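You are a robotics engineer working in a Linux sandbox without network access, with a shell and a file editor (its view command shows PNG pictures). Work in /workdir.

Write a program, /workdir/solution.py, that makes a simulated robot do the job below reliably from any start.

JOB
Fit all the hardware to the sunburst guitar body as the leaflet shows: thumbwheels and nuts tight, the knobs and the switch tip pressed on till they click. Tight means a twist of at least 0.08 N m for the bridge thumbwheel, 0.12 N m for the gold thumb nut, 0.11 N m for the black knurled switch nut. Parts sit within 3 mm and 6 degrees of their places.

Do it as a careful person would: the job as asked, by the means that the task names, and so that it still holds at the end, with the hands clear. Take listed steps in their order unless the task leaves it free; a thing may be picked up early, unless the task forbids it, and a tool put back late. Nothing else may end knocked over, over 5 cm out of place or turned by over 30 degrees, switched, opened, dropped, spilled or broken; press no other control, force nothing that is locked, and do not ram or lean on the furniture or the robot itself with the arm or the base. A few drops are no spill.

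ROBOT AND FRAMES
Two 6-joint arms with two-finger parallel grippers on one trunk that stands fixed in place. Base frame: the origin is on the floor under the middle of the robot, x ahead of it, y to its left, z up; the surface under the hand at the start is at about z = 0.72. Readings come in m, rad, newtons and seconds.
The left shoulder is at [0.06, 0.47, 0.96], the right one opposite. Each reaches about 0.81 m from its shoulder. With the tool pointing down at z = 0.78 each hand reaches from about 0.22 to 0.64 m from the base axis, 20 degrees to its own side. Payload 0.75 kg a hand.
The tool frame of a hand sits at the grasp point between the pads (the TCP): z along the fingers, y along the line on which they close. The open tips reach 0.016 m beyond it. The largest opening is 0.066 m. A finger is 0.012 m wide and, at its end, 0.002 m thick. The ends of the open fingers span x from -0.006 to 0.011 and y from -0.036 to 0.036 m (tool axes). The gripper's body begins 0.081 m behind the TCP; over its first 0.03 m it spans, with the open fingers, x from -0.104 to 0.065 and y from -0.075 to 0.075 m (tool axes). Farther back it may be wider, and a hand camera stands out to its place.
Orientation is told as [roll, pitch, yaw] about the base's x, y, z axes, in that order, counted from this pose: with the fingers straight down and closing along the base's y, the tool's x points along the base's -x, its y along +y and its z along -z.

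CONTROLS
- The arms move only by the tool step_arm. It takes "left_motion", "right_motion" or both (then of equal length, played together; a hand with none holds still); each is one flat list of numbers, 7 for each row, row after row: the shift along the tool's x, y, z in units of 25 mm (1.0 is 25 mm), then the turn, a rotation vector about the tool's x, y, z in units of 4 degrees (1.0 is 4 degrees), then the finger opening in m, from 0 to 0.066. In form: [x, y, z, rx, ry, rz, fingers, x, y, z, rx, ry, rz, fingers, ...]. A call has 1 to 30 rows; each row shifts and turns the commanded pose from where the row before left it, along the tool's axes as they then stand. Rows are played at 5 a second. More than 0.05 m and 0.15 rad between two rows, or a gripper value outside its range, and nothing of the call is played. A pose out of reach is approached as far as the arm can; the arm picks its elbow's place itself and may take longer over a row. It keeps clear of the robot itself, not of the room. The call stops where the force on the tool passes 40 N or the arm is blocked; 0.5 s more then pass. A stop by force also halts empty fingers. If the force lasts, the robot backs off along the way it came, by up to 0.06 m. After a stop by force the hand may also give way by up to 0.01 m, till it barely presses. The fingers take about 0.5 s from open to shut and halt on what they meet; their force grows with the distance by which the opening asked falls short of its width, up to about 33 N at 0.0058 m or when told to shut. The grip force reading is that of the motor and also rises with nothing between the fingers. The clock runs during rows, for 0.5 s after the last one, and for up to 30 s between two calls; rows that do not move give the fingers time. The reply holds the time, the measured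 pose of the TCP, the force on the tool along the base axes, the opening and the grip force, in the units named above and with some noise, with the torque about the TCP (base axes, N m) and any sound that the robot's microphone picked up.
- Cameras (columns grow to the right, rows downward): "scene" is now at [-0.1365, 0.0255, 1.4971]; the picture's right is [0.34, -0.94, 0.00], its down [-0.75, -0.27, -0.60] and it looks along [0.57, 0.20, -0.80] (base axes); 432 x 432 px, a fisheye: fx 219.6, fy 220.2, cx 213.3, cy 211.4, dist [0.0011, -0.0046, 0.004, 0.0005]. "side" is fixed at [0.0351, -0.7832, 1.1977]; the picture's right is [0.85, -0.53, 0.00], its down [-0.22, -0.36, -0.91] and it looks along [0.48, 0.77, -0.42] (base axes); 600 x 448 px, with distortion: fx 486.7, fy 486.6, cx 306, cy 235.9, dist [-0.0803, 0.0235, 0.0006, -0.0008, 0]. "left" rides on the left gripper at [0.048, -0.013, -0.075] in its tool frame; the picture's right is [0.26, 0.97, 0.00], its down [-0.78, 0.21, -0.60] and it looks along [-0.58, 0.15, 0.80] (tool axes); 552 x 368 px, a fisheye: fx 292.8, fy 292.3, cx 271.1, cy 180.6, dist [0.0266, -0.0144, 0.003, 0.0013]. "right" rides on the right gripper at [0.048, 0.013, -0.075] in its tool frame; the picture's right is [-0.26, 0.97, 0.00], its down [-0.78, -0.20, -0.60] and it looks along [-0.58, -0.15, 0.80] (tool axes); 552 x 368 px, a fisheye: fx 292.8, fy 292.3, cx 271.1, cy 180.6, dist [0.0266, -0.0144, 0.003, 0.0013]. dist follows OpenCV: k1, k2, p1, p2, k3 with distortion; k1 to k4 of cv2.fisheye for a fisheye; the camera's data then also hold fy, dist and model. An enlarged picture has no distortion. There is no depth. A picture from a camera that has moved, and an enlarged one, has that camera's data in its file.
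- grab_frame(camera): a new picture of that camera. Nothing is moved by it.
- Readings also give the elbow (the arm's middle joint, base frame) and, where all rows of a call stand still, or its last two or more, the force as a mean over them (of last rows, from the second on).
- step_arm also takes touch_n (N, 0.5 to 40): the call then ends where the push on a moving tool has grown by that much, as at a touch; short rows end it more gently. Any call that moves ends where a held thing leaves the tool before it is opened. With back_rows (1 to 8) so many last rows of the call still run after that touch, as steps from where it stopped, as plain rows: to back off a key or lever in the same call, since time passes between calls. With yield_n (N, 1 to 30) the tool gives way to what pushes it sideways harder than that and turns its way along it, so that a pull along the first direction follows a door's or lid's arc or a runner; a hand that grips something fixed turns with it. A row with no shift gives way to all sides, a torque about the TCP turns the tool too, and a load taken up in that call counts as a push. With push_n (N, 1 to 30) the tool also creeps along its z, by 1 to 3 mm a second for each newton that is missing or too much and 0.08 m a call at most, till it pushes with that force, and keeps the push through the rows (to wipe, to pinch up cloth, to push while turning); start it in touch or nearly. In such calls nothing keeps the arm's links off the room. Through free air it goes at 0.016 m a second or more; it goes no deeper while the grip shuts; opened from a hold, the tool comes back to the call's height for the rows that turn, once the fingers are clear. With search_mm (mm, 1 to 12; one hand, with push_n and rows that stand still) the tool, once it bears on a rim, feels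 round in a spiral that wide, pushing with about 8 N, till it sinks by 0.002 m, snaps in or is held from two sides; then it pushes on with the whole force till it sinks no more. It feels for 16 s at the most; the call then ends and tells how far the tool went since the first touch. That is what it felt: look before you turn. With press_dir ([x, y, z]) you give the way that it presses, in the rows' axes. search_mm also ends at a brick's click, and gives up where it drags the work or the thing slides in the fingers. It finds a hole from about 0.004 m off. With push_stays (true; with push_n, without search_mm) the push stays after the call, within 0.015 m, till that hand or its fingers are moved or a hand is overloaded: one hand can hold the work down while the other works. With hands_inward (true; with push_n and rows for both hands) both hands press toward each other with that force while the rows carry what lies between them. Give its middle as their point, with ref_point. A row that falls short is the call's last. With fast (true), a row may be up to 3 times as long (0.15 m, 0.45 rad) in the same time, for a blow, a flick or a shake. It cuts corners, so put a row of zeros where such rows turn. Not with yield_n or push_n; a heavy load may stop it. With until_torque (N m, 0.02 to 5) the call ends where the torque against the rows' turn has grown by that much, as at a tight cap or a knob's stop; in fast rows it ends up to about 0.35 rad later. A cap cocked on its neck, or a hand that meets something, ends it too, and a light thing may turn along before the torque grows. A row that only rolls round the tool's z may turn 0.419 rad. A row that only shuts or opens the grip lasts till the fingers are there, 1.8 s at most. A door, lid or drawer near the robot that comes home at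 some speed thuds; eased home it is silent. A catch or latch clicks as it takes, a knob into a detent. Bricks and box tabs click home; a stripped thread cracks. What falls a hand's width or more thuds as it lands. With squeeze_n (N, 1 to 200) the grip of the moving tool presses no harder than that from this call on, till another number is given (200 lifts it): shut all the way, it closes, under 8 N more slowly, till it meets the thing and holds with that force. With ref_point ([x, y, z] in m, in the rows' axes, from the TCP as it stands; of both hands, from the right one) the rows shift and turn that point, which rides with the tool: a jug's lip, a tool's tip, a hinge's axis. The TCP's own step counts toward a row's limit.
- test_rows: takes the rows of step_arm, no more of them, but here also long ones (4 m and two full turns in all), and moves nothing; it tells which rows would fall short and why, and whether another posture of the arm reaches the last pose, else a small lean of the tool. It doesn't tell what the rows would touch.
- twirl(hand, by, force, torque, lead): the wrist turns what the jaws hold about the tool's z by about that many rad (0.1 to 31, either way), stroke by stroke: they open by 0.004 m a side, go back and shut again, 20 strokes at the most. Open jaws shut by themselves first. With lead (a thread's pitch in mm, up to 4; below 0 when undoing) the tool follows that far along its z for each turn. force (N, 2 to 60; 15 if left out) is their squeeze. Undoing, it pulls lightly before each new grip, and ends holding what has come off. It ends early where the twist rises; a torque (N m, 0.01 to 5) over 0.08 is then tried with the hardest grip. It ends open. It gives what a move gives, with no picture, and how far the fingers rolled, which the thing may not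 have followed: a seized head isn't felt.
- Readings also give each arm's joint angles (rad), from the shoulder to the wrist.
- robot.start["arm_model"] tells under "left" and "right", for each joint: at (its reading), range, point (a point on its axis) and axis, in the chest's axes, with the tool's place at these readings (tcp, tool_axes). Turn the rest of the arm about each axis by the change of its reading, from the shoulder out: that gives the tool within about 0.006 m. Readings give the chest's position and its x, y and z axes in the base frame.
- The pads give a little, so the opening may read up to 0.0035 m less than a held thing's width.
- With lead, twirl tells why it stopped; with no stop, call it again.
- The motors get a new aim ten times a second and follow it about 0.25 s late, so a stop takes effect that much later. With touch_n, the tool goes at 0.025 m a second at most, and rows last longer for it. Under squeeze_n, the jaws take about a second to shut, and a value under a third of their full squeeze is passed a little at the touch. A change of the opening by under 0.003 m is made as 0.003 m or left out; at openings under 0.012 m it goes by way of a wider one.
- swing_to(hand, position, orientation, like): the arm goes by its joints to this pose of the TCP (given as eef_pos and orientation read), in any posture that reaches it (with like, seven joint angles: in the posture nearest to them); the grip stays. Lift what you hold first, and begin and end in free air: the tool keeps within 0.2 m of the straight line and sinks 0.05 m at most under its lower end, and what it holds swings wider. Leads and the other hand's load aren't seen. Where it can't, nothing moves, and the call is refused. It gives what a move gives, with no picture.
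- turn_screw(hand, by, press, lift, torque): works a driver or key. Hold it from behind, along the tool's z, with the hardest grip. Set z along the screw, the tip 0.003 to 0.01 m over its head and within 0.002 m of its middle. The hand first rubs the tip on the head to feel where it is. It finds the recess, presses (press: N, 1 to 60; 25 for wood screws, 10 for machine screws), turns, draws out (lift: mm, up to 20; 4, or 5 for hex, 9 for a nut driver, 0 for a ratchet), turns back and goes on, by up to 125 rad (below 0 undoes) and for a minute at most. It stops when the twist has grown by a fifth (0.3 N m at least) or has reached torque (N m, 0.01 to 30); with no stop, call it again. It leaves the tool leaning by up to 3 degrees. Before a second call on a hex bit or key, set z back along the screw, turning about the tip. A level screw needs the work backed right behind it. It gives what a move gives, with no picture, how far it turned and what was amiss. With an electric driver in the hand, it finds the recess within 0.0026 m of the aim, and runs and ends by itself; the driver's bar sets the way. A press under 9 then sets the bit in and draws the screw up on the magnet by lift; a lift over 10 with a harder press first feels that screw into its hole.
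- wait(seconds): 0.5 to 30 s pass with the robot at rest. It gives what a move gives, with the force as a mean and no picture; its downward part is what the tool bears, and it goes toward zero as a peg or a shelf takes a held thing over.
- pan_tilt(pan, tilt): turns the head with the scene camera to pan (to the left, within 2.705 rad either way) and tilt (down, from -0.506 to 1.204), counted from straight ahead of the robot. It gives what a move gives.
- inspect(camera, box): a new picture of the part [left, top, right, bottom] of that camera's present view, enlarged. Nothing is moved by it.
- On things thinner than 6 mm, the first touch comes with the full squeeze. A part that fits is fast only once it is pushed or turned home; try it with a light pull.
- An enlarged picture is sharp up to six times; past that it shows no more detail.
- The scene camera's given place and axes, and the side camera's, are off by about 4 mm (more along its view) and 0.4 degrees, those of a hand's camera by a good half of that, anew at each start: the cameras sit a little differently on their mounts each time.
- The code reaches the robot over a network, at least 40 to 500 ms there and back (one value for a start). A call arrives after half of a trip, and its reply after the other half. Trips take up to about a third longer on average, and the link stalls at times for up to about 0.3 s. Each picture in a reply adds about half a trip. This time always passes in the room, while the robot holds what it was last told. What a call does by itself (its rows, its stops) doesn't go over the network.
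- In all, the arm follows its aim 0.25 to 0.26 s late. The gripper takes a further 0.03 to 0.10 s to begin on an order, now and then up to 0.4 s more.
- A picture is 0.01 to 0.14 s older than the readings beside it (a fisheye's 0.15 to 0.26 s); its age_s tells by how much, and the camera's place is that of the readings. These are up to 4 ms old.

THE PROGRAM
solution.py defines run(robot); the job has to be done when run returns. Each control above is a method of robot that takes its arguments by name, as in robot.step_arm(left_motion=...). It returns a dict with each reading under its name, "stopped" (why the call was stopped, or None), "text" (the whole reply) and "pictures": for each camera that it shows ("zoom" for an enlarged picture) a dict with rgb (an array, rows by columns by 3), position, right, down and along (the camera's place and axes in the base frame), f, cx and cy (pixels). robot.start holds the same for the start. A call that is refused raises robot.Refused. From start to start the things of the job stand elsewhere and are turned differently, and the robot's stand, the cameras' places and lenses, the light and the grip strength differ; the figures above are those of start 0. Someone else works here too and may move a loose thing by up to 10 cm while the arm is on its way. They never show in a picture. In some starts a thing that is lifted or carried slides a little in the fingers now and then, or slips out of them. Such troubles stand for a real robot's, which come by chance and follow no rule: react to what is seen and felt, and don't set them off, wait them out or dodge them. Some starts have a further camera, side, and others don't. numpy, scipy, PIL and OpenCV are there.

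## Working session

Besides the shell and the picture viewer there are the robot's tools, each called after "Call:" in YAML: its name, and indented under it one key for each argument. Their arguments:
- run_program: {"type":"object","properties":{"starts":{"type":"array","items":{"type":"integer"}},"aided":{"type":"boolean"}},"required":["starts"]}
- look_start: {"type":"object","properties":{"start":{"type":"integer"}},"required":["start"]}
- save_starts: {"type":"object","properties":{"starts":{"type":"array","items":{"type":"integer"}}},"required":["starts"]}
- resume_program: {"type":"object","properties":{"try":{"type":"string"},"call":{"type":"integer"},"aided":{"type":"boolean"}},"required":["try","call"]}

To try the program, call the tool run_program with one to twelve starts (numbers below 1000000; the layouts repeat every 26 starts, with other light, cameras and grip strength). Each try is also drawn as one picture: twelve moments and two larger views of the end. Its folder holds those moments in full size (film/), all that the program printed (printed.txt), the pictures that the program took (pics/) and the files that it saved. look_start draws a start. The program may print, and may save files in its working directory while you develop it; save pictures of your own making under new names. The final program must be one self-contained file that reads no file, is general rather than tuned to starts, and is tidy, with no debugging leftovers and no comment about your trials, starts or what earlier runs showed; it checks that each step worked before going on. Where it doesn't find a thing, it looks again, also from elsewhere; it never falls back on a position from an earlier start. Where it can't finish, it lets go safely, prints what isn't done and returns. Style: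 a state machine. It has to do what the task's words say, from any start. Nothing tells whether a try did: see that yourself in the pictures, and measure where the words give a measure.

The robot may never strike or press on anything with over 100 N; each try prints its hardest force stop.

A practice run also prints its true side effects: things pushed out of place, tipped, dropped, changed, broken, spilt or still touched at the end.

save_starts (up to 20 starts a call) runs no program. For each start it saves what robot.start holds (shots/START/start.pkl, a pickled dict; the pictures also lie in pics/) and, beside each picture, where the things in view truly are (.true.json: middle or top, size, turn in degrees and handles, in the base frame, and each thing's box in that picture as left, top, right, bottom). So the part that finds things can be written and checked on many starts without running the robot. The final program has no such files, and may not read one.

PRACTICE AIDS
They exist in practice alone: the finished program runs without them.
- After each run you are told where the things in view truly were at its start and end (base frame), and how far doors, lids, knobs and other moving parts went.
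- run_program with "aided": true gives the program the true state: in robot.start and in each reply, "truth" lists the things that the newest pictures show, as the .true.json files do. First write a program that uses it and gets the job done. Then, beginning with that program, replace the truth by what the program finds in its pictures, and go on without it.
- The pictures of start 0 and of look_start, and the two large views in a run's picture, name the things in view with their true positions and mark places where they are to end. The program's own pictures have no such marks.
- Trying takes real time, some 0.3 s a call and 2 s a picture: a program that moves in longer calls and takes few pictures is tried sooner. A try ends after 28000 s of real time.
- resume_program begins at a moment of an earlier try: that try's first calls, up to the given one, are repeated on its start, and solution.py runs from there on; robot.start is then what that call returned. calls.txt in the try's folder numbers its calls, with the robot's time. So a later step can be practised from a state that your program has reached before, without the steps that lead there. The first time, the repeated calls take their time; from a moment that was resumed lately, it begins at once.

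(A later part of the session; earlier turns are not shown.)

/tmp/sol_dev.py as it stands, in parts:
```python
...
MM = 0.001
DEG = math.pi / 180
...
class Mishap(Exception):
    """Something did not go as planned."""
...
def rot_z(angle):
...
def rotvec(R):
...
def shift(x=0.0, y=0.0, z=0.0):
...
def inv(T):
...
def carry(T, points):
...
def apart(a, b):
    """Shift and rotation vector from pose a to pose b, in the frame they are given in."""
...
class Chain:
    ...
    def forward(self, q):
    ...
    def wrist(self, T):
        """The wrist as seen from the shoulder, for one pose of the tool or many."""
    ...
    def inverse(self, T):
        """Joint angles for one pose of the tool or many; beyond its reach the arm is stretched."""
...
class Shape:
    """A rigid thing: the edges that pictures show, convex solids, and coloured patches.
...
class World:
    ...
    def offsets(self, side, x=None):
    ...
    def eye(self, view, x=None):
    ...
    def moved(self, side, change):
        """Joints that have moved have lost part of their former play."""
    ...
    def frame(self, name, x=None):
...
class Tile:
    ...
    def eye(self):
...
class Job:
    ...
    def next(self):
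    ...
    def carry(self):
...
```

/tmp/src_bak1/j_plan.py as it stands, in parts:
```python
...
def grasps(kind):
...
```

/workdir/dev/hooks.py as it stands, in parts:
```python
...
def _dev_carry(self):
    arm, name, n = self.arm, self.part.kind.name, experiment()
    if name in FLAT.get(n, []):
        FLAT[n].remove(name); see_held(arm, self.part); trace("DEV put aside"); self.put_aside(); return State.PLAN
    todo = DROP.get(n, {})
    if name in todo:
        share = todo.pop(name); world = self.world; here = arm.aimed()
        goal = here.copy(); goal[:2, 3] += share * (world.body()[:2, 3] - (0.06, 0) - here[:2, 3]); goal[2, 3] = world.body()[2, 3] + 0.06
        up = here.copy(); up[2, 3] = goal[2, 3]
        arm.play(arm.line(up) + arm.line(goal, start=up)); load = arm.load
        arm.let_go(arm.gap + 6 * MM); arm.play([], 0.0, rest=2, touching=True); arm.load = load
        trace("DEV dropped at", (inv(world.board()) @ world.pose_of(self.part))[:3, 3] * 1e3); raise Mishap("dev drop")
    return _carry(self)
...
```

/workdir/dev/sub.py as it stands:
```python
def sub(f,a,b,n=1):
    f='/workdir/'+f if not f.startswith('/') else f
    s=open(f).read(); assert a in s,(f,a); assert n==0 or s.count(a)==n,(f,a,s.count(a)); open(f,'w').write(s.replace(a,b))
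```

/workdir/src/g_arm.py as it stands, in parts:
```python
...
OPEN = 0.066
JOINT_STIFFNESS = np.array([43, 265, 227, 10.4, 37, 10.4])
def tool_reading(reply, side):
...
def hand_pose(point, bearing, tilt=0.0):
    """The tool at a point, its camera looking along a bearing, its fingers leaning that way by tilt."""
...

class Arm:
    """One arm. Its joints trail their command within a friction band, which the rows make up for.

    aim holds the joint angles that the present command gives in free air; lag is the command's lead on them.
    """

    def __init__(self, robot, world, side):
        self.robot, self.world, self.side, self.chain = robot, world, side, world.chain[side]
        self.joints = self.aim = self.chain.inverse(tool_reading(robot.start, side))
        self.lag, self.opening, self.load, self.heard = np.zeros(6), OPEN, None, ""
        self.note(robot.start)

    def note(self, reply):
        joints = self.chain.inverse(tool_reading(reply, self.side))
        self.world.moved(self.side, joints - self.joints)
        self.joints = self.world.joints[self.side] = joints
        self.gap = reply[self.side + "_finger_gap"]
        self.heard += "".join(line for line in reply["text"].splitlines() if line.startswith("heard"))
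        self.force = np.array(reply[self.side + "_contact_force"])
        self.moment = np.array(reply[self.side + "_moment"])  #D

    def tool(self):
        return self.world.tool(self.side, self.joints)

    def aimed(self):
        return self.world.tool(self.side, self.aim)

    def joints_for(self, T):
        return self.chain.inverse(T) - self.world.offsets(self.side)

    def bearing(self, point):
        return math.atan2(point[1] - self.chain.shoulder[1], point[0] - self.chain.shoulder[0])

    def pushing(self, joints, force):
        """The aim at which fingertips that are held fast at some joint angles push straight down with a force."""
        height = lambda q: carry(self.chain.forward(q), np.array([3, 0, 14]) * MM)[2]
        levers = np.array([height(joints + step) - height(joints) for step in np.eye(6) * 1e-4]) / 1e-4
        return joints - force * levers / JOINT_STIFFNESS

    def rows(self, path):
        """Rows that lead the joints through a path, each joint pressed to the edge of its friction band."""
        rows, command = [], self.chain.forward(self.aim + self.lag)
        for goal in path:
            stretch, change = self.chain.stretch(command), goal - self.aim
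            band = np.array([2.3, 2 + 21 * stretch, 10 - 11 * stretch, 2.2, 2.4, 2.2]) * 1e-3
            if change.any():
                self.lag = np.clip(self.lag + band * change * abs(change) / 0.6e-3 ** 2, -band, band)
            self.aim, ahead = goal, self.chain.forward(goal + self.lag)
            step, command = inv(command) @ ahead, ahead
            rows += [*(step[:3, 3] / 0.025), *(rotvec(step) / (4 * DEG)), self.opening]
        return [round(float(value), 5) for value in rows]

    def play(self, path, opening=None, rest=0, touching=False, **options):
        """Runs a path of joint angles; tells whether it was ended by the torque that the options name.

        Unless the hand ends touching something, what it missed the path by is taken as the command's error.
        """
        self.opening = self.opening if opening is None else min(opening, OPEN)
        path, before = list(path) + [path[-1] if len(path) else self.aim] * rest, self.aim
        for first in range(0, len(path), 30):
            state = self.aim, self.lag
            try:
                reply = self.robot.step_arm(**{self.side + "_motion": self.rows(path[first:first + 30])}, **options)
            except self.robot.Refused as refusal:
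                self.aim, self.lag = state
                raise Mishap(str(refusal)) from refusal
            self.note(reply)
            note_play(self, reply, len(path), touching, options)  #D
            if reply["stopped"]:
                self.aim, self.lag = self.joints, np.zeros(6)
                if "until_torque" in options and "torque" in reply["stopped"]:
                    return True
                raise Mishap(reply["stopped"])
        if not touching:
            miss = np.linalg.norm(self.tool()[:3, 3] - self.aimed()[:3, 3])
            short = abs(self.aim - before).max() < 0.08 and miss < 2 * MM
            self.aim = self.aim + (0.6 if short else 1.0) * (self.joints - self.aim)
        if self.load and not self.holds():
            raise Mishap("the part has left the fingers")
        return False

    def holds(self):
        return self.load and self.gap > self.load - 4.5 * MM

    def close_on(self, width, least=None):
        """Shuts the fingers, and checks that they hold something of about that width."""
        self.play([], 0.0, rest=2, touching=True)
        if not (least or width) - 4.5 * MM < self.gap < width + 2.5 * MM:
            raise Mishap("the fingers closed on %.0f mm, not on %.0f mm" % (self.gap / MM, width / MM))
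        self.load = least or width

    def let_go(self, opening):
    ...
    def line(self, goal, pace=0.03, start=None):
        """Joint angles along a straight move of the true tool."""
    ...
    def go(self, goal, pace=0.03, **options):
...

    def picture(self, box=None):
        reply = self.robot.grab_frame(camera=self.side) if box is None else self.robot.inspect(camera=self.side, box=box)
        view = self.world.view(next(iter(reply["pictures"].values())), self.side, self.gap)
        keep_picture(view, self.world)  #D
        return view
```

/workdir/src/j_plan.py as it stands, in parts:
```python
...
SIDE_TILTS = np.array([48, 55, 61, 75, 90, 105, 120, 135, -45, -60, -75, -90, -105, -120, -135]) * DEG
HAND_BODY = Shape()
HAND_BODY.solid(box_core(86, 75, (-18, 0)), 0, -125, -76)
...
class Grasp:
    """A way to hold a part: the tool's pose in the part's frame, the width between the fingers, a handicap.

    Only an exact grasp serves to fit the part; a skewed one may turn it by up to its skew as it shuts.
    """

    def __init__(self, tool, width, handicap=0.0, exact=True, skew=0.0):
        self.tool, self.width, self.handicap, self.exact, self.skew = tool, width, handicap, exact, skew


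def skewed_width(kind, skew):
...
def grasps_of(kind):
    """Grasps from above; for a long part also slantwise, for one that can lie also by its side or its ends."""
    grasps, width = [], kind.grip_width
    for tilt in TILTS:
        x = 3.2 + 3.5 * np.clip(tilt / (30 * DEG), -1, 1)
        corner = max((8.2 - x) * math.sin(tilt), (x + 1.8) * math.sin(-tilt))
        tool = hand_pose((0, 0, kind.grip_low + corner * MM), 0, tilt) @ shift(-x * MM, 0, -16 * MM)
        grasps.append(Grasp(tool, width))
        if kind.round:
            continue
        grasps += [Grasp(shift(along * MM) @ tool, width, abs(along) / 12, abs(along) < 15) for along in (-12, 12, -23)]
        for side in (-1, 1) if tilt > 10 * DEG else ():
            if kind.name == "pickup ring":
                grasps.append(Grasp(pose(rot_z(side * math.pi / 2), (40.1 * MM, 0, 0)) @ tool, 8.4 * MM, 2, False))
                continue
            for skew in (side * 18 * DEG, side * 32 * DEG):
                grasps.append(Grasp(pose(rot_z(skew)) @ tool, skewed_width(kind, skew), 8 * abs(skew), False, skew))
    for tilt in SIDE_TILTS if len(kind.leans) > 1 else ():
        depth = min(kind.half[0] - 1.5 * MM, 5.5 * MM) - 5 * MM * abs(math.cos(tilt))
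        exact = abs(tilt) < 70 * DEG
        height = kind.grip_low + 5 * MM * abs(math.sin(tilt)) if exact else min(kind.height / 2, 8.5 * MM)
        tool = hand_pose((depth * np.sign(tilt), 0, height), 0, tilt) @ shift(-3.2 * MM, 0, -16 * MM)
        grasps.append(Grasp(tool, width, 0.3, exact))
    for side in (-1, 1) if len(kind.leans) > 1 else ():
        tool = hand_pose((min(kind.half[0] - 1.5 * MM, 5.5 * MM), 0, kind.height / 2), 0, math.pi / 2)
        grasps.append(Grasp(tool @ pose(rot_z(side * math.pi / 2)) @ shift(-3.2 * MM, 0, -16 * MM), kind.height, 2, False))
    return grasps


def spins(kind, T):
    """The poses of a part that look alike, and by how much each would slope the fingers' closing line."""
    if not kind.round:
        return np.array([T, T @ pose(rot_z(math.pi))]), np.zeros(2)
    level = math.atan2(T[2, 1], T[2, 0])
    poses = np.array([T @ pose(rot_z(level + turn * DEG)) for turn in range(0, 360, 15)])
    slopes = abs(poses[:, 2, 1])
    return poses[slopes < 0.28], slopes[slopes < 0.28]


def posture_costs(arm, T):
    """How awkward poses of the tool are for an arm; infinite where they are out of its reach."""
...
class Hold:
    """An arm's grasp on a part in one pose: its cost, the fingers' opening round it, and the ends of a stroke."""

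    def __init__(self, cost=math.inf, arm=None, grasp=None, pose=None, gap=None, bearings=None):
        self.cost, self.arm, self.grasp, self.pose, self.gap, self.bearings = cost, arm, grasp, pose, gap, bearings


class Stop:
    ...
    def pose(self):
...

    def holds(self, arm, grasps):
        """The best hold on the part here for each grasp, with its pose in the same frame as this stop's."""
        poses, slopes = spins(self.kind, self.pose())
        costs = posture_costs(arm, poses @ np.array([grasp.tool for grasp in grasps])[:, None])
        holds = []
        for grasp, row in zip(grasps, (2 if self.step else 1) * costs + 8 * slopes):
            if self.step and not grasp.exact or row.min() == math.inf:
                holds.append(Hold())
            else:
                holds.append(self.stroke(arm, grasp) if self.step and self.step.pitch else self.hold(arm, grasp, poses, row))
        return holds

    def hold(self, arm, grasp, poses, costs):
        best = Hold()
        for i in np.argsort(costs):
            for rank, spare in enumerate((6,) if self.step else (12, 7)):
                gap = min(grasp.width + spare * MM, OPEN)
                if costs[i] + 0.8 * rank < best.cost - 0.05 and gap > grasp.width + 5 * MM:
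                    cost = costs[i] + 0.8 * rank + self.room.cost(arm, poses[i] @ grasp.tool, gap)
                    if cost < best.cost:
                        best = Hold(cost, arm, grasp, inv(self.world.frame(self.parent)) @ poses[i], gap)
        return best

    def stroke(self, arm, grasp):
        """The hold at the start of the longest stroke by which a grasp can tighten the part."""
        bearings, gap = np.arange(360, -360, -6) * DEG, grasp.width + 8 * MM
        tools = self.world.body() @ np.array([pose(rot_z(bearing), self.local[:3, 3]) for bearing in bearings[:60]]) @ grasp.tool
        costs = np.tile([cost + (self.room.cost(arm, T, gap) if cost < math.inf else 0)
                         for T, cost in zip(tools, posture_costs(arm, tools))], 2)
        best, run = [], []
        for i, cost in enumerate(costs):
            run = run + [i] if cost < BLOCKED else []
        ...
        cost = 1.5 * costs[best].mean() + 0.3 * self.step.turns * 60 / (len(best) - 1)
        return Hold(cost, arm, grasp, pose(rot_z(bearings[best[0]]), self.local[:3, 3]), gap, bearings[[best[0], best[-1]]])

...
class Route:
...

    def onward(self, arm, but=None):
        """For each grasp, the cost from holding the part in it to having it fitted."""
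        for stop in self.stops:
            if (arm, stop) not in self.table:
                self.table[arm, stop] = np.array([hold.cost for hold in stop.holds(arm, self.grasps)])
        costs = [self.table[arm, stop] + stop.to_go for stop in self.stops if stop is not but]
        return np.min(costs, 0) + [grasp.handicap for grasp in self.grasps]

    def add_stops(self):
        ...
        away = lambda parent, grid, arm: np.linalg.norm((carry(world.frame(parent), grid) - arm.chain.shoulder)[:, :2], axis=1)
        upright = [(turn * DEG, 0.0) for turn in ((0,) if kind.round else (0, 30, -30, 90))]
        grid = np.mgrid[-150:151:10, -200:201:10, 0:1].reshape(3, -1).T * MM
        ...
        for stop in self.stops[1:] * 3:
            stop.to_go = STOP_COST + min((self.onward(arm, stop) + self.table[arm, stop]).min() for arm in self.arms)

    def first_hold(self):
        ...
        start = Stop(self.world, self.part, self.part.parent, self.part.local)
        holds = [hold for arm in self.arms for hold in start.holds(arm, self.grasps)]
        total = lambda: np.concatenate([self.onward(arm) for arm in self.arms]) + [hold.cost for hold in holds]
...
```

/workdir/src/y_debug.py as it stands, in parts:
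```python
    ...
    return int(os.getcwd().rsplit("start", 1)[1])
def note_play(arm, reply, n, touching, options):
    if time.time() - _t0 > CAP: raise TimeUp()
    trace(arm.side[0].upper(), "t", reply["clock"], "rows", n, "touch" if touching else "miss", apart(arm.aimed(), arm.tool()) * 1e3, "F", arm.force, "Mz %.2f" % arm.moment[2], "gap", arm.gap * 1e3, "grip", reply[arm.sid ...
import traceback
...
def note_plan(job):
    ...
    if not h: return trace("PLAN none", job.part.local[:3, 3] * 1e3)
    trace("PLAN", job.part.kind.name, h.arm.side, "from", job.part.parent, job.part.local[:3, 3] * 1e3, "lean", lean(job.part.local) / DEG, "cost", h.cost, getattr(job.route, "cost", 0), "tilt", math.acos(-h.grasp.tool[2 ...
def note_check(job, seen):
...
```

View /workdir/runs/019_start32/film.png

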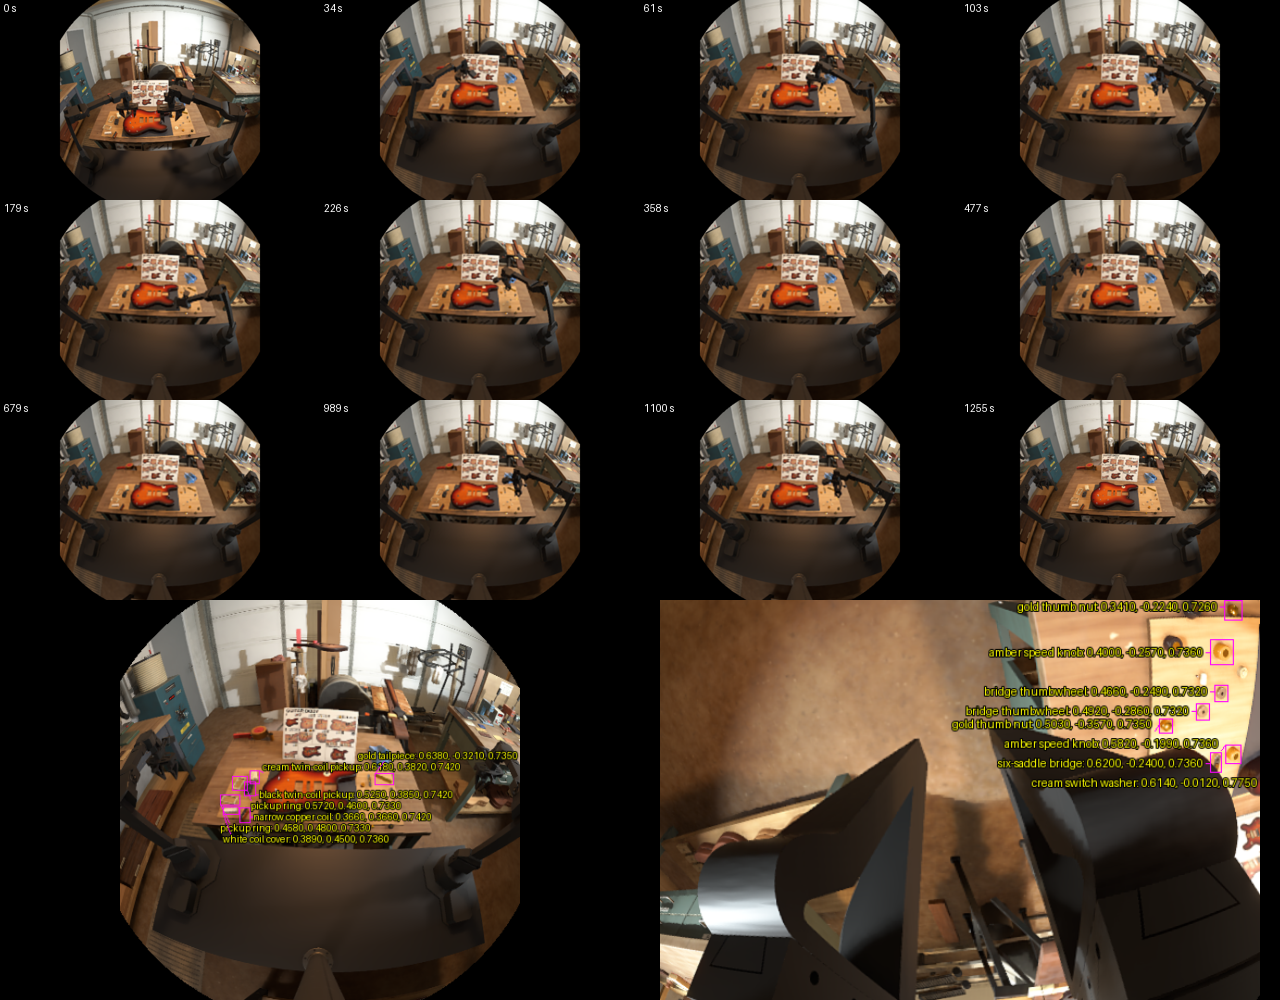

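```bash
cd /workdir; grep -a -v "update" runs/019_start32/log.txt | sed 's/  */ /g' | grep -a -B12 -A4 "^MISHAP INSERT" | cut -c1-140 | grep -v "^picture" | head -16; python3 dev/v.py 019_start32 54,55,56,57,58,59; grep -a "^STATE\|^[LR] t\|heard" runs/019_start33/log.txt | sed 's/  */ /g' | grep -a -B2 "left the tool" | cut -c1-100; grep -a "^STATE\|^[LR] t\|heard" runs/019_start39/log.txt | sed 's/  */ /g' | grep -a -B2 "left the tool" | cut -c1-100
```

```text
HELD 15.3 [ -2.5 0.1 2.3 -2.1 -19.1 2.1] 0.845
WAY goal 17 0 [ 86.2 -90.9 7.4]
STATE INSERT switch nut tries 1 real 631 cpu 51.4 pic 52
R t 256 rows 24 miss [ -2.6 -2.5 -4. -13.6 8.8 3.7] F [-9.1 -5.5 2.5] Mz 0.11 gap 15.3 grip 32.8 
R t 258 rows 2 miss [-0.1 3.1 0.4 7.5 -7. 0.8] F [-2.6 -1.3 1.5] Mz 0.11 gap 15.3 grip 32.6 
STATUS xyz [-0.3 3.9 27.8] axis [-0.2 -0.3] yaw 66.1 q 0.82
R t 261 rows 5 miss [ 1.3 -0.3 1.5 0.9 -1.8 -2.5] F [-1.5 0.3 2.9] Mz 0.11 gap 15.3 grip 32.6 
STATUS xyz [ 1.4 -0.2 17.8] axis [-0.2 0. ] yaw 65.9 q 0.752
R t 264 rows 6 miss [ 3. -4.8 -1.9 -3.2 4.3 -7. ] F [-0.8 -0.8 1.2] Mz 0.05 gap 0 grip 25.5 stopped in row 6 (right hand): the held thing le
MISHAP INSERT stopped in row 6 (right hand): the held thing left the tool; the commanded pose is now the measured one
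STATE RECOVER switch nut tries 2 real 670 cpu 51.7 pic 55
R t 265 rows 1 touch [ 1.1 -1.1 0. -0.6 -1.3 0.6] F [-0.5 -0.9 -0.9] Mz 0.02 gap 21.9 grip 0 
R t 268 rows 6 miss [-0.8 -2.5 -8.8 -8.2 16.9 -2.2] F [ 0.3 -0.1 -4.4] Mz -0.12 gap 21.9 grip 0.1 
STATE SEARCH switch nut tries 3 real 675 cpu 51.7 pic 55
R t 174 rows 6 miss [-0.3 0.4 -2.8 -3.6 7.8 -2.6] F [ 2.8 1.2 -4.3] Mz -0.02 gap 18.1 grip 31.2 
STATE CARRY tailpiece tries 1 real 437 cpu 29.6 pic 35
R t 178 rows 21 miss [ 173.6 -298.7 -1.8 -32.1 -4.4 401.2] F [-1.7 -0.2 -0.4] Mz 0.02 gap 0 grip 24.
--
R t 213 rows 2 miss [-0.1 -0.3 -0.9 -0.4 1.2 2. ] F [-5.4 -0.8 1.3] Mz 0.02 gap 30.9 grip 0 
R t 215 rows 2 touch [ 0.2 0.9 -0.5 2.9 0.8 -4.2] F [-4.2 -0.5 1.5] Mz 0.03 gap 18.1 grip 31.3 
R t 217 rows 6 miss [-1. -0.5 -2.3 -2.1 6.4 -5.5] F [-1.9 0.1 -0.1] Mz 0.00 gap 0 grip 24.5 stopped 
STATE CARRY washer tries 2 real 577 cpu 46.7 pic 42
STATE INSERT washer tries 2 real 581 cpu 46.9 pic 43
R t 204 rows 10 miss [-46.7 35.3 0.1 3.4 13.3 146. ] F [-6.8 -5.5 -0.3] Mz -0.03 gap 0 grip 19.9 sto
```

View /tmp/m1.png

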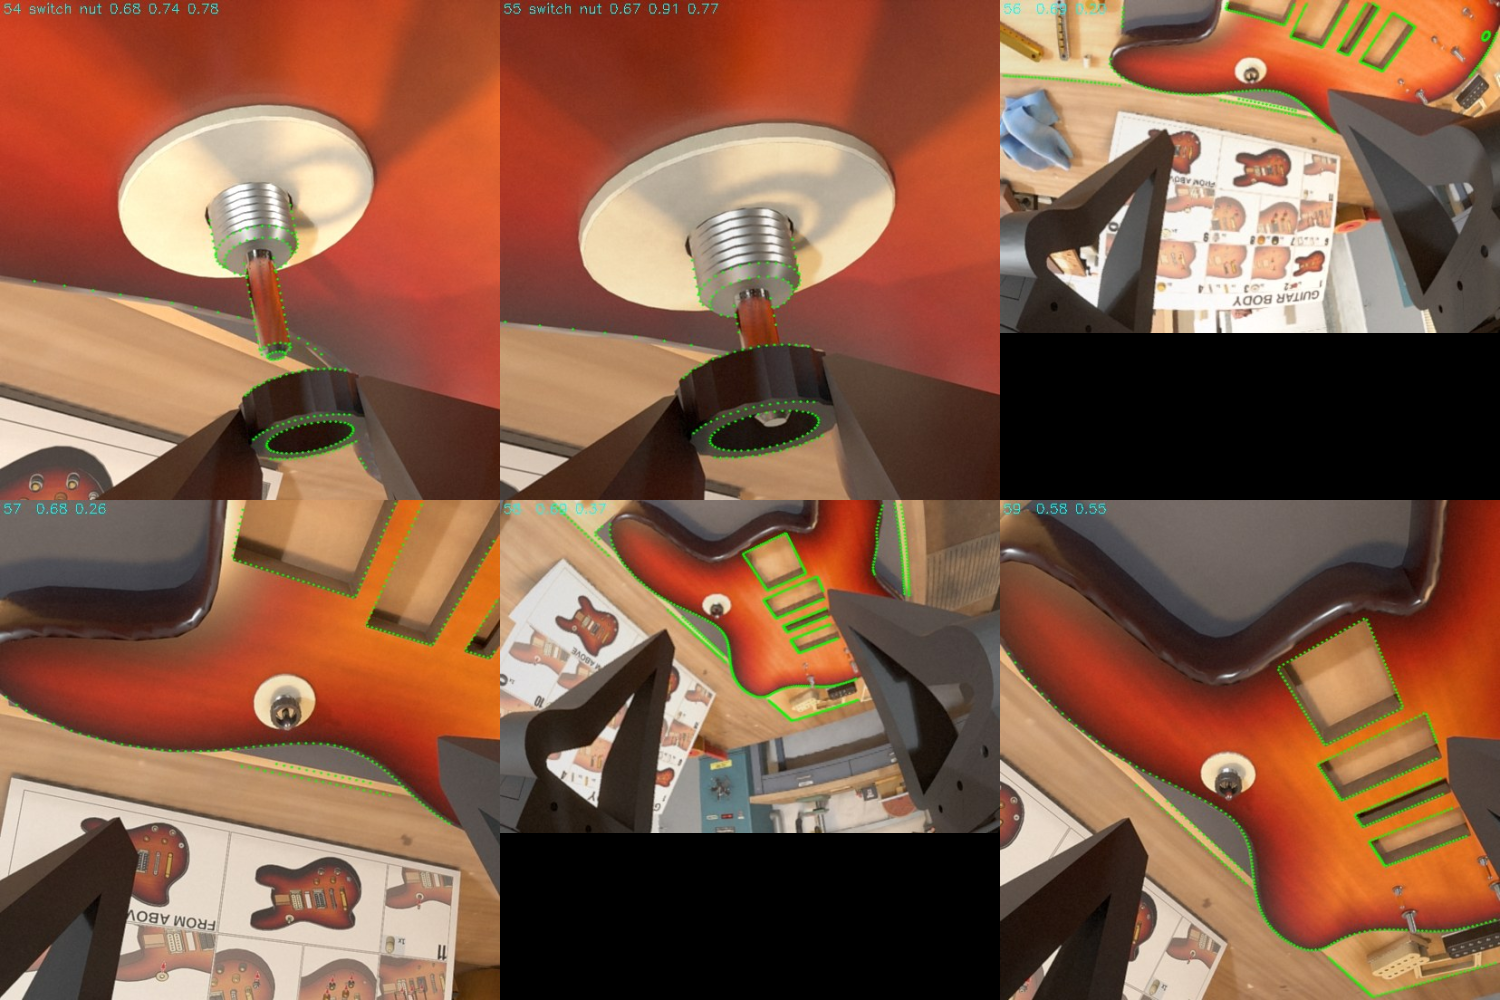

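```bash
cd /workdir; cat > /tmp/e1.py <<'EOF'
exec(open('/workdir/dev/sub.py').read())
s=open('src/g_arm.py').read()
a=s.index('class Arm:'); b=s.index('    def holds(self):')
s=s[:a]+'''class Arm:
    """One arm. Each joint trails its command by a bias, which is learnt, and by up to its friction band."""

    def __init__(self, robot, world, side):
        self.robot, self.world, self.side, self.chain = robot, world, side, world.chain[side]
        self.joints = self.command = self.chain.inverse(tool_reading(robot.start, side))
        self.bias, self.bias_doubt = np.zeros(6), 9.0
        self.opening, self.load, self.heard = OPEN, None, ""
        self.note(robot.start)

    def note(self, reply):
        joints = self.chain.inverse(tool_reading(reply, self.side))
        self.world.moved(self.side, joints - self.joints)
        self.bias_doubt += 6 * min(0.5, abs(joints - self.joints).max())
        self.joints = self.world.joints[self.side] = joints
        self.gap = reply[self.side + "_finger_gap"]
        self.heard += "".join(line for line in reply["text"].splitlines() if line.startswith("heard"))
        self.force = np.array(reply[self.side + "_contact_force"])  #D
        self.moment = np.array(reply[self.side + "_moment"])  #D

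    def tool(self):
        return self.world.tool(self.side, self.joints)

    def joints_for(self, T):
        return self.chain.inverse(T) - self.world.offsets(self.side)

    def bearing(self, point):
        return math.atan2(point[1] - self.chain.shoulder[1], point[0] - self.chain.shoulder[0])

    def pushing(self, joints, force):
        """The joint angles to aim at so that fingertips that are held fast push straight down with a force."""
        height = lambda q: carry(self.chain.forward(q), np.array([3, 0, 14]) * MM)[2]
        levers = np.array([height(joints + step) - height(joints) for step in np.eye(6) * 1e-4]) / 1e-4
        return joints - force * levers / JOINT_STIFFNESS

    def row(self, a, b):
        """The shift and the turn, in the units of a row, from one command to the next."""
        step = inv(self.chain.forward(a)) @ self.chain.forward(b)
        return np.r_[step[:3, 3] / 0.025, rotvec(step) / (4 * DEG)]

    def commands(self, path, longest):
        """Commands that lead the joints through a path, each joint pressed to the edge of its friction band."""
        commands, joints = [self.command], self.joints
        lag = self.command - self.bias - joints
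        for goal in path:
            reach, change = math.hypot(*self.chain.wrist(self.chain.forward(goal))[:2]), goal - joints
            band = np.array([2.2, 30 * reach, 6.4, 2.8, 3.7, 2.6]) * 1e-3
            lag, joints = np.clip(lag + band * change * abs(change) / 0.6e-3 ** 2, -band, band), goal
            ahead = goal + self.bias + lag
            length = np.linalg.norm(self.row(commands[-1], ahead).reshape(2, 3), axis=1).max()
            commands += list(np.linspace(commands[-1], ahead, 2 + int(length / longest))[1:])
        return commands[1:]

    def play(self, path, opening=None, rest=0, touching=False, **options):
        """Runs a path of joint angles; tells whether it was ended by the torque that the options name.

        Unless the hand ends touching something, what it missed the path's end by goes into the bias.
        """
        self.opening = self.opening if opening is None else min(opening, OPEN)
        commands = self.commands(path, 5.7 if options.get("fast") else 1.95)
        commands += [commands[-1] if commands else self.command] * rest
        for first in range(0, len(commands), 30):
            batch = [self.command] + commands[first:first + 30]
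            rows = [round(float(value), 5) for a, b in zip(batch, batch[1:]) for value in (*self.row(a, b), self.opening)]
            try:
                reply = self.robot.step_arm(**{self.side + "_motion": rows}, **options)
            except self.robot.Refused as refusal:
                raise Mishap(str(refusal)) from refusal
            self.note(reply)
            note_play(self, reply, path, touching, options)  #D
            self.command = self.joints if reply["stopped"] else batch[-1]
            if reply["stopped"]:
                self.bias_doubt += 2
                if "until_torque" in options and "torque" in reply["stopped"]:
                    return True
                raise Mishap(reply["stopped"])
        if not touching:
            gain = (self.bias_doubt + 0.1) / (self.bias_doubt + 1.1)
            self.bias, self.bias_doubt = self.bias + gain * (path[-1] - self.joints), gain
        if self.load and not self.holds():
            raise Mishap("the part has left the fingers")
        return False

'''+s[b:]
s=s.replace('self.aimed()','self.tool()')
s=s.replace('''        self.load = least or width
''','''        self.load, self.bias_doubt = least or width, self.bias_doubt + 0.5
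''')
s=s.replace('''    def picture(self, box=None):''','''    def settle(self, goal, slack, pace=0.008):
        """Goes to a pose until the readings lie within a slack of it, which is narrower for the height."""
        for _ in range(5):
            if self.misses(goal) < slack:
                break
            self.go(goal, pace, rest=1)

    def misses(self, goal):
        return np.linalg.norm(apart(goal, self.tool())[:5] * (1, 1, 1.4, 0.03, 0.03))

    def picture(self, box=None):''')
open('src/g_arm.py','w').write(s)
sub('src/y_debug.py','def note_play(arm, reply, n, touching, options):','def note_play(arm, reply, path, touching, options):\n    n = len(path)')
sub('src/y_debug.py','apart(arm.aimed(), arm.tool()) * 1e3, "F"','apart(arm.world.tool(arm.side, path[-1]), arm.tool()) * 1e3 if n else "", "F"')
sub('dev/hooks.py','arm.aimed()','arm.tool()')

# planner: skew belongs to the pick, not to the grasp
sub('src/j_plan.py','''    Only an exact grasp serves to fit the part; a skewed one may turn it by up to its skew as it shuts.
    """

    def __init__(self, tool, width, handicap=0.0, exact=True, skew=0.0):
        self.tool, self.width, self.handicap, self.exact, self.skew = tool, width, handicap, exact, skew
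''','''    Only an exact grasp serves to fit the part. One that squares may be made askew: the fingers turn the part.
    """

    def __init__(self, tool, width, handicap=0.0, exact=True, squares=False):
        self.tool, self.width, self.handicap, self.exact, self.squares = tool, width, handicap, exact, squares
''')
sub('src/j_plan.py','''    """Grasps from above; for a long part also slantwise, for one that can lie also by its side or its ends."""''','''    """Grasps from above; for a long part also off its middle, for one that can lie also by its side or its ends."""''')
sub('src/j_plan.py','''        x = 3.2 + 3.5 * np.clip(tilt / (30 * DEG), -1, 1)
        corner = max((8.2 - x) * math.sin(tilt), (x + 1.8) * math.sin(-tilt))
        tool = hand_pose((0, 0, kind.grip_low + corner * MM), 0, tilt) @ shift(-x * MM, 0, -16 * MM)
        grasps.append(Grasp(tool, width))
        if kind.round:
            continue
        grasps += [Grasp(shift(along * MM) @ tool, width, abs(along) / 12, abs(along) < 15) for along in (-12, 12, -23)]
        for side in (-1, 1) if tilt > 10 * DEG else ():
            if kind.name == "pickup ring":
                grasps.append(Grasp(pose(rot_z(side * math.pi / 2), (40.1 * MM, 0, 0)) @ tool, 8.4 * MM, 2, False))
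                continue
            for skew in (side * 18 * DEG, side * 32 * DEG):
                grasps.append(Grasp(pose(rot_z(skew)) @ tool, skewed_width(kind, skew), 8 * abs(skew), False, skew))
''','''        x, beyond = 3.2 + 5 * np.clip(tilt / (38 * DEG), -1, 1), max(0, tilt / DEG - 38) / 10
        corner = max((8.2 - x) * math.sin(tilt), (x + 1.8) * math.sin(-tilt))
        tool = hand_pose((beyond * MM, 0, kind.grip_low + corner * MM), 0, tilt) @ shift(-x * MM, 0, -16 * MM)
        grasps.append(Grasp(tool, width, squares=not kind.round))
        for along in () if kind.round else (-12, 12, -23):
            grasps.append(Grasp(shift(along * MM) @ tool, width, abs(along) / 12, abs(along) < 15))
        for side in (-1, 1) if kind.name == "pickup ring" and tilt > 10 * DEG else ():
            grasps.append(Grasp(pose(rot_z(side * math.pi / 2), (40.1 * MM, 0, 0)) @ tool, 8.4 * MM, 2, False))
''')
sub('src/j_plan.py','''def spins(kind, T):
    """The poses of a part that look alike, and by how much each would slope the fingers' closing line."""
    if not kind.round:
        return np.array([T, T @ pose(rot_z(math.pi))]), np.zeros(2)
    level = math.atan2(T[2, 1], T[2, 0])
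    poses = np.array([T @ pose(rot_z(level + turn * DEG)) for turn in range(0, 360, 15)])
    slopes = abs(poses[:, 2, 1])
    return poses[slopes < 0.28], slopes[slopes < 0.28]
''','''def spins(kind, T, picking):
    """The poses of a part that look alike or, if picking, lie askew to those; their slopes and their skews."""
    if not kind.round:
        turns, skews = np.array([(turn, skew * DEG) for turn in (0, math.pi) for skew in SKEWS if picking or not skew]).T
        return np.array([T @ pose(rot_z(turn)) for turn in turns + skews]), 0 * skews, skews
    level = math.atan2(T[2, 1], T[2, 0])
    poses = np.array([T @ pose(rot_z(level + turn * DEG)) for turn in range(0, 360, 15)])
    poses = poses[abs(poses[:, 2, 1]) < 0.28]
    return poses, abs(poses[:, 2, 1]), np.zeros(len(poses))
''')
sub('src/j_plan.py','HAND_BODY = Shape()','SKEWS = (0, -16, 16, -30, 30)\nHAND_BODY = Shape()')
sub('src/j_plan.py','''    """An arm's grasp on a part in one pose: its cost, the fingers' opening round it, and the ends of a stroke."""

    def __init__(self, cost=math.inf, arm=None, grasp=None, pose=None, gap=None, bearings=None):
        self.cost, self.arm, self.grasp, self.pose, self.gap, self.bearings = cost, arm, grasp, pose, gap, bearings
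''','''    """An arm's grasp on a part in one pose: its cost, the fingers' opening, their skew, and the ends of a stroke."""

    def __init__(self, cost=math.inf, arm=None, grasp=None, pose=None, gap=None, skew=0.0, bearings=None):
        self.cost, self.arm, self.grasp, self.pose = cost, arm, grasp, pose
        self.gap, self.skew, self.bearings = gap, skew, bearings
''')
sub('src/j_plan.py','''    def holds(self, arm, grasps):
        """The best hold on the part here for each grasp, with its pose in the same frame as this stop's."""
        poses, slopes = spins(self.kind, self.pose())
        costs = posture_costs(arm, poses @ np.array([grasp.tool for grasp in grasps])[:, None])
        holds = []
        for grasp, row in zip(grasps, (2 if self.step else 1) * costs + 8 * slopes):
            if self.step and not grasp.exact or row.min() == math.inf:
                holds.append(Hold())
            else:
                holds.append(self.stroke(arm, grasp) if self.step and self.step.pitch else self.hold(arm, grasp, poses, row))
        return holds

    def hold(self, arm, grasp, poses, costs):
        best = Hold()
        for i in np.argsort(costs):
            for rank, spare in enumerate((6,) if self.step else (12, 7)):
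                gap = min(grasp.width + spare * MM, OPEN)
                if costs[i] + 0.8 * rank < best.cost - 0.05 and gap > grasp.width + 5 * MM:
                    cost = costs[i] + 0.8 * rank + self.room.cost(arm, poses[i] @ grasp.tool, gap)
                    if cost < best.cost:
                        best = Hold(cost, arm, grasp, inv(self.world.frame(self.parent)) @ poses[i], gap)
        return best
''','''    def holds(self, arm, grasps, picking=False):
        """The best hold on the part here for each grasp, with its pose in the same frame as this stop's."""
        poses, slopes, skews = spins(self.kind, self.pose(), picking)
        costs = posture_costs(arm, poses @ np.array([grasp.tool for grasp in grasps])[:, None])
        holds = []
        for grasp, row in zip(grasps, (2 if self.step else 1) * costs + 8 * slopes + 6 * abs(skews)):
            row[(skews != 0) & (not grasp.squares)] = math.inf
            if self.step and not grasp.exact or row.min() == math.inf:
                holds.append(Hold())
            elif self.step and self.step.pitch:
                holds.append(self.stroke(arm, grasp))
            else:
                holds.append(self.hold(arm, grasp, poses, skews, row))
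        return holds

    def hold(self, arm, grasp, poses, skews, costs):
        best = Hold()
        for i in np.argsort(costs):
            width = skewed_width(self.kind, skews[i]) if skews[i] else grasp.width
            for rank, spare in enumerate((6,) if self.step else (12, 7)):
                gap = min(width + spare * MM, OPEN)
                if costs[i] + 0.8 * rank < best.cost - 0.05 and gap > width + 5 * MM:
                    cost = costs[i] + 0.8 * rank + self.room.cost(arm, poses[i] @ grasp.tool, gap)
                    if cost < best.cost:
                        best = Hold(cost, arm, grasp, inv(self.world.frame(self.parent)) @ poses[i], gap, skews[i])
        return best
''')
sub('src/j_plan.py','gap, bearings[[best[0], best[-1]]])','gap, 0.0, bearings[[best[0], best[-1]]])')
sub('src/j_plan.py','''    def onward(self, arm, but=None):
        """For each grasp, the cost from holding the part in it to having it fitted."""
        for stop in self.stops:
            if (arm, stop) not in self.table:
                self.table[arm, stop] = np.array([hold.cost for hold in stop.holds(arm, self.grasps)])
        costs = [self.table[arm, stop] + stop.to_go for stop in self.stops if stop is not but]
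''','''    def costs(self, arm, stop, picking=False):
        """For each grasp, the cost of setting the part down at a stop, or of picking it up there."""
        key = arm, stop, picking and not self.part.kind.round
        if key not in self.table:
            self.table[key] = np.array([hold.cost for hold in stop.holds(arm, self.grasps, picking)])
        return self.table[key]

    def onward(self, arm, but=None):
        """For each grasp, the cost from holding the part in it to having it fitted."""
        costs = [self.costs(arm, stop) + stop.to_go for stop in self.stops if stop is not but]
''')
sub('src/j_plan.py','(self.onward(arm, stop) + self.table[arm, stop]).min()','(self.onward(arm, stop) + self.costs(arm, stop, True)).min()')
sub('src/j_plan.py','start.holds(arm, self.grasps)]','start.holds(arm, self.grasps, True)]')
sub('src/j_plan.py','(0, 30, -30, 90))]','(0, 20, -20, 40, -40, 65, -65, 90))]')
sub('src/y_debug.py','h.grasp.skew / DEG','h.skew / DEG')
EOF
python3 /tmp/e1.py; cat dev/plan.py; ls /tmp/sel.pkl
```

```text
exec(open('/workdir/dev/lib.py').read())
import json,time
from multiprocessing import Pool
SEL=pickle.load(open('/tmp/sel.pkl','rb'))
class FakeRobot:
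    start=START
def one(run):
    job=Job.__new__(Job); w=World(START); n=tags(run)['tile'][-1][0]; x=load_view(run,n+1)[1].x
    for name in ('board','body'): w.x[w.at[name]]=x[w.at[name]]
    arms=[Arm(FakeRobot,w,s) for s in SIDES]; w.parts=[Part(KINDS[k],'board',T,None) for k,T in SEL[run]]; out=[]; t0=time.time()
    for step in STEPS:
        parts=w.loose(step.kind)
        if not parts: out.append(step.kind.name+':missing'); continue
        part=parts[0]; txt=step.kind.name[:7]+':'
        for k in range(5):
            r=Route(w,arms,part,step); h=r.first_hold()
            if not h: txt+='NONE'; break
            txt+='%s%d%s(%.0f)'%(h.arm.side[0].upper(),math.acos(-h.grasp.tool[2,2])/DEG+.5,'' if h.grasp.exact else 's' if h.grasp.skew else 'i',r.cost)
            way=r.next_stop(h.arm,h.grasp)
            if not way: txt+='NOWAY'; break
            stop,h2=way
            if stop.step:
                if step.pitch: txt+='/%d'%((h2.bearings[0]-h2.bearings[1])/DEG+.5)
                break
            txt+='>' if stop.parent=='body' else '>b'; part.parent,part.local=stop.parent,h2.pose
        else: txt+='LOOP'
        out.append(txt); part.fitted,part.parent,part.local=True,'body',step.place(step.final)
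    print(run,np.round(w.body()[:2,3],3),'%.0fs'%(time.time()-t0),' '.join(out),flush=True)
if __name__=='__main__':
    np.set_printoptions(precision=3)
    Pool(2).map(one,[r for r in SEL if len(sys.argv)<2 or r.split('start')[1] in sys.argv[1:]],1)
/tmp/sel.pkl
```

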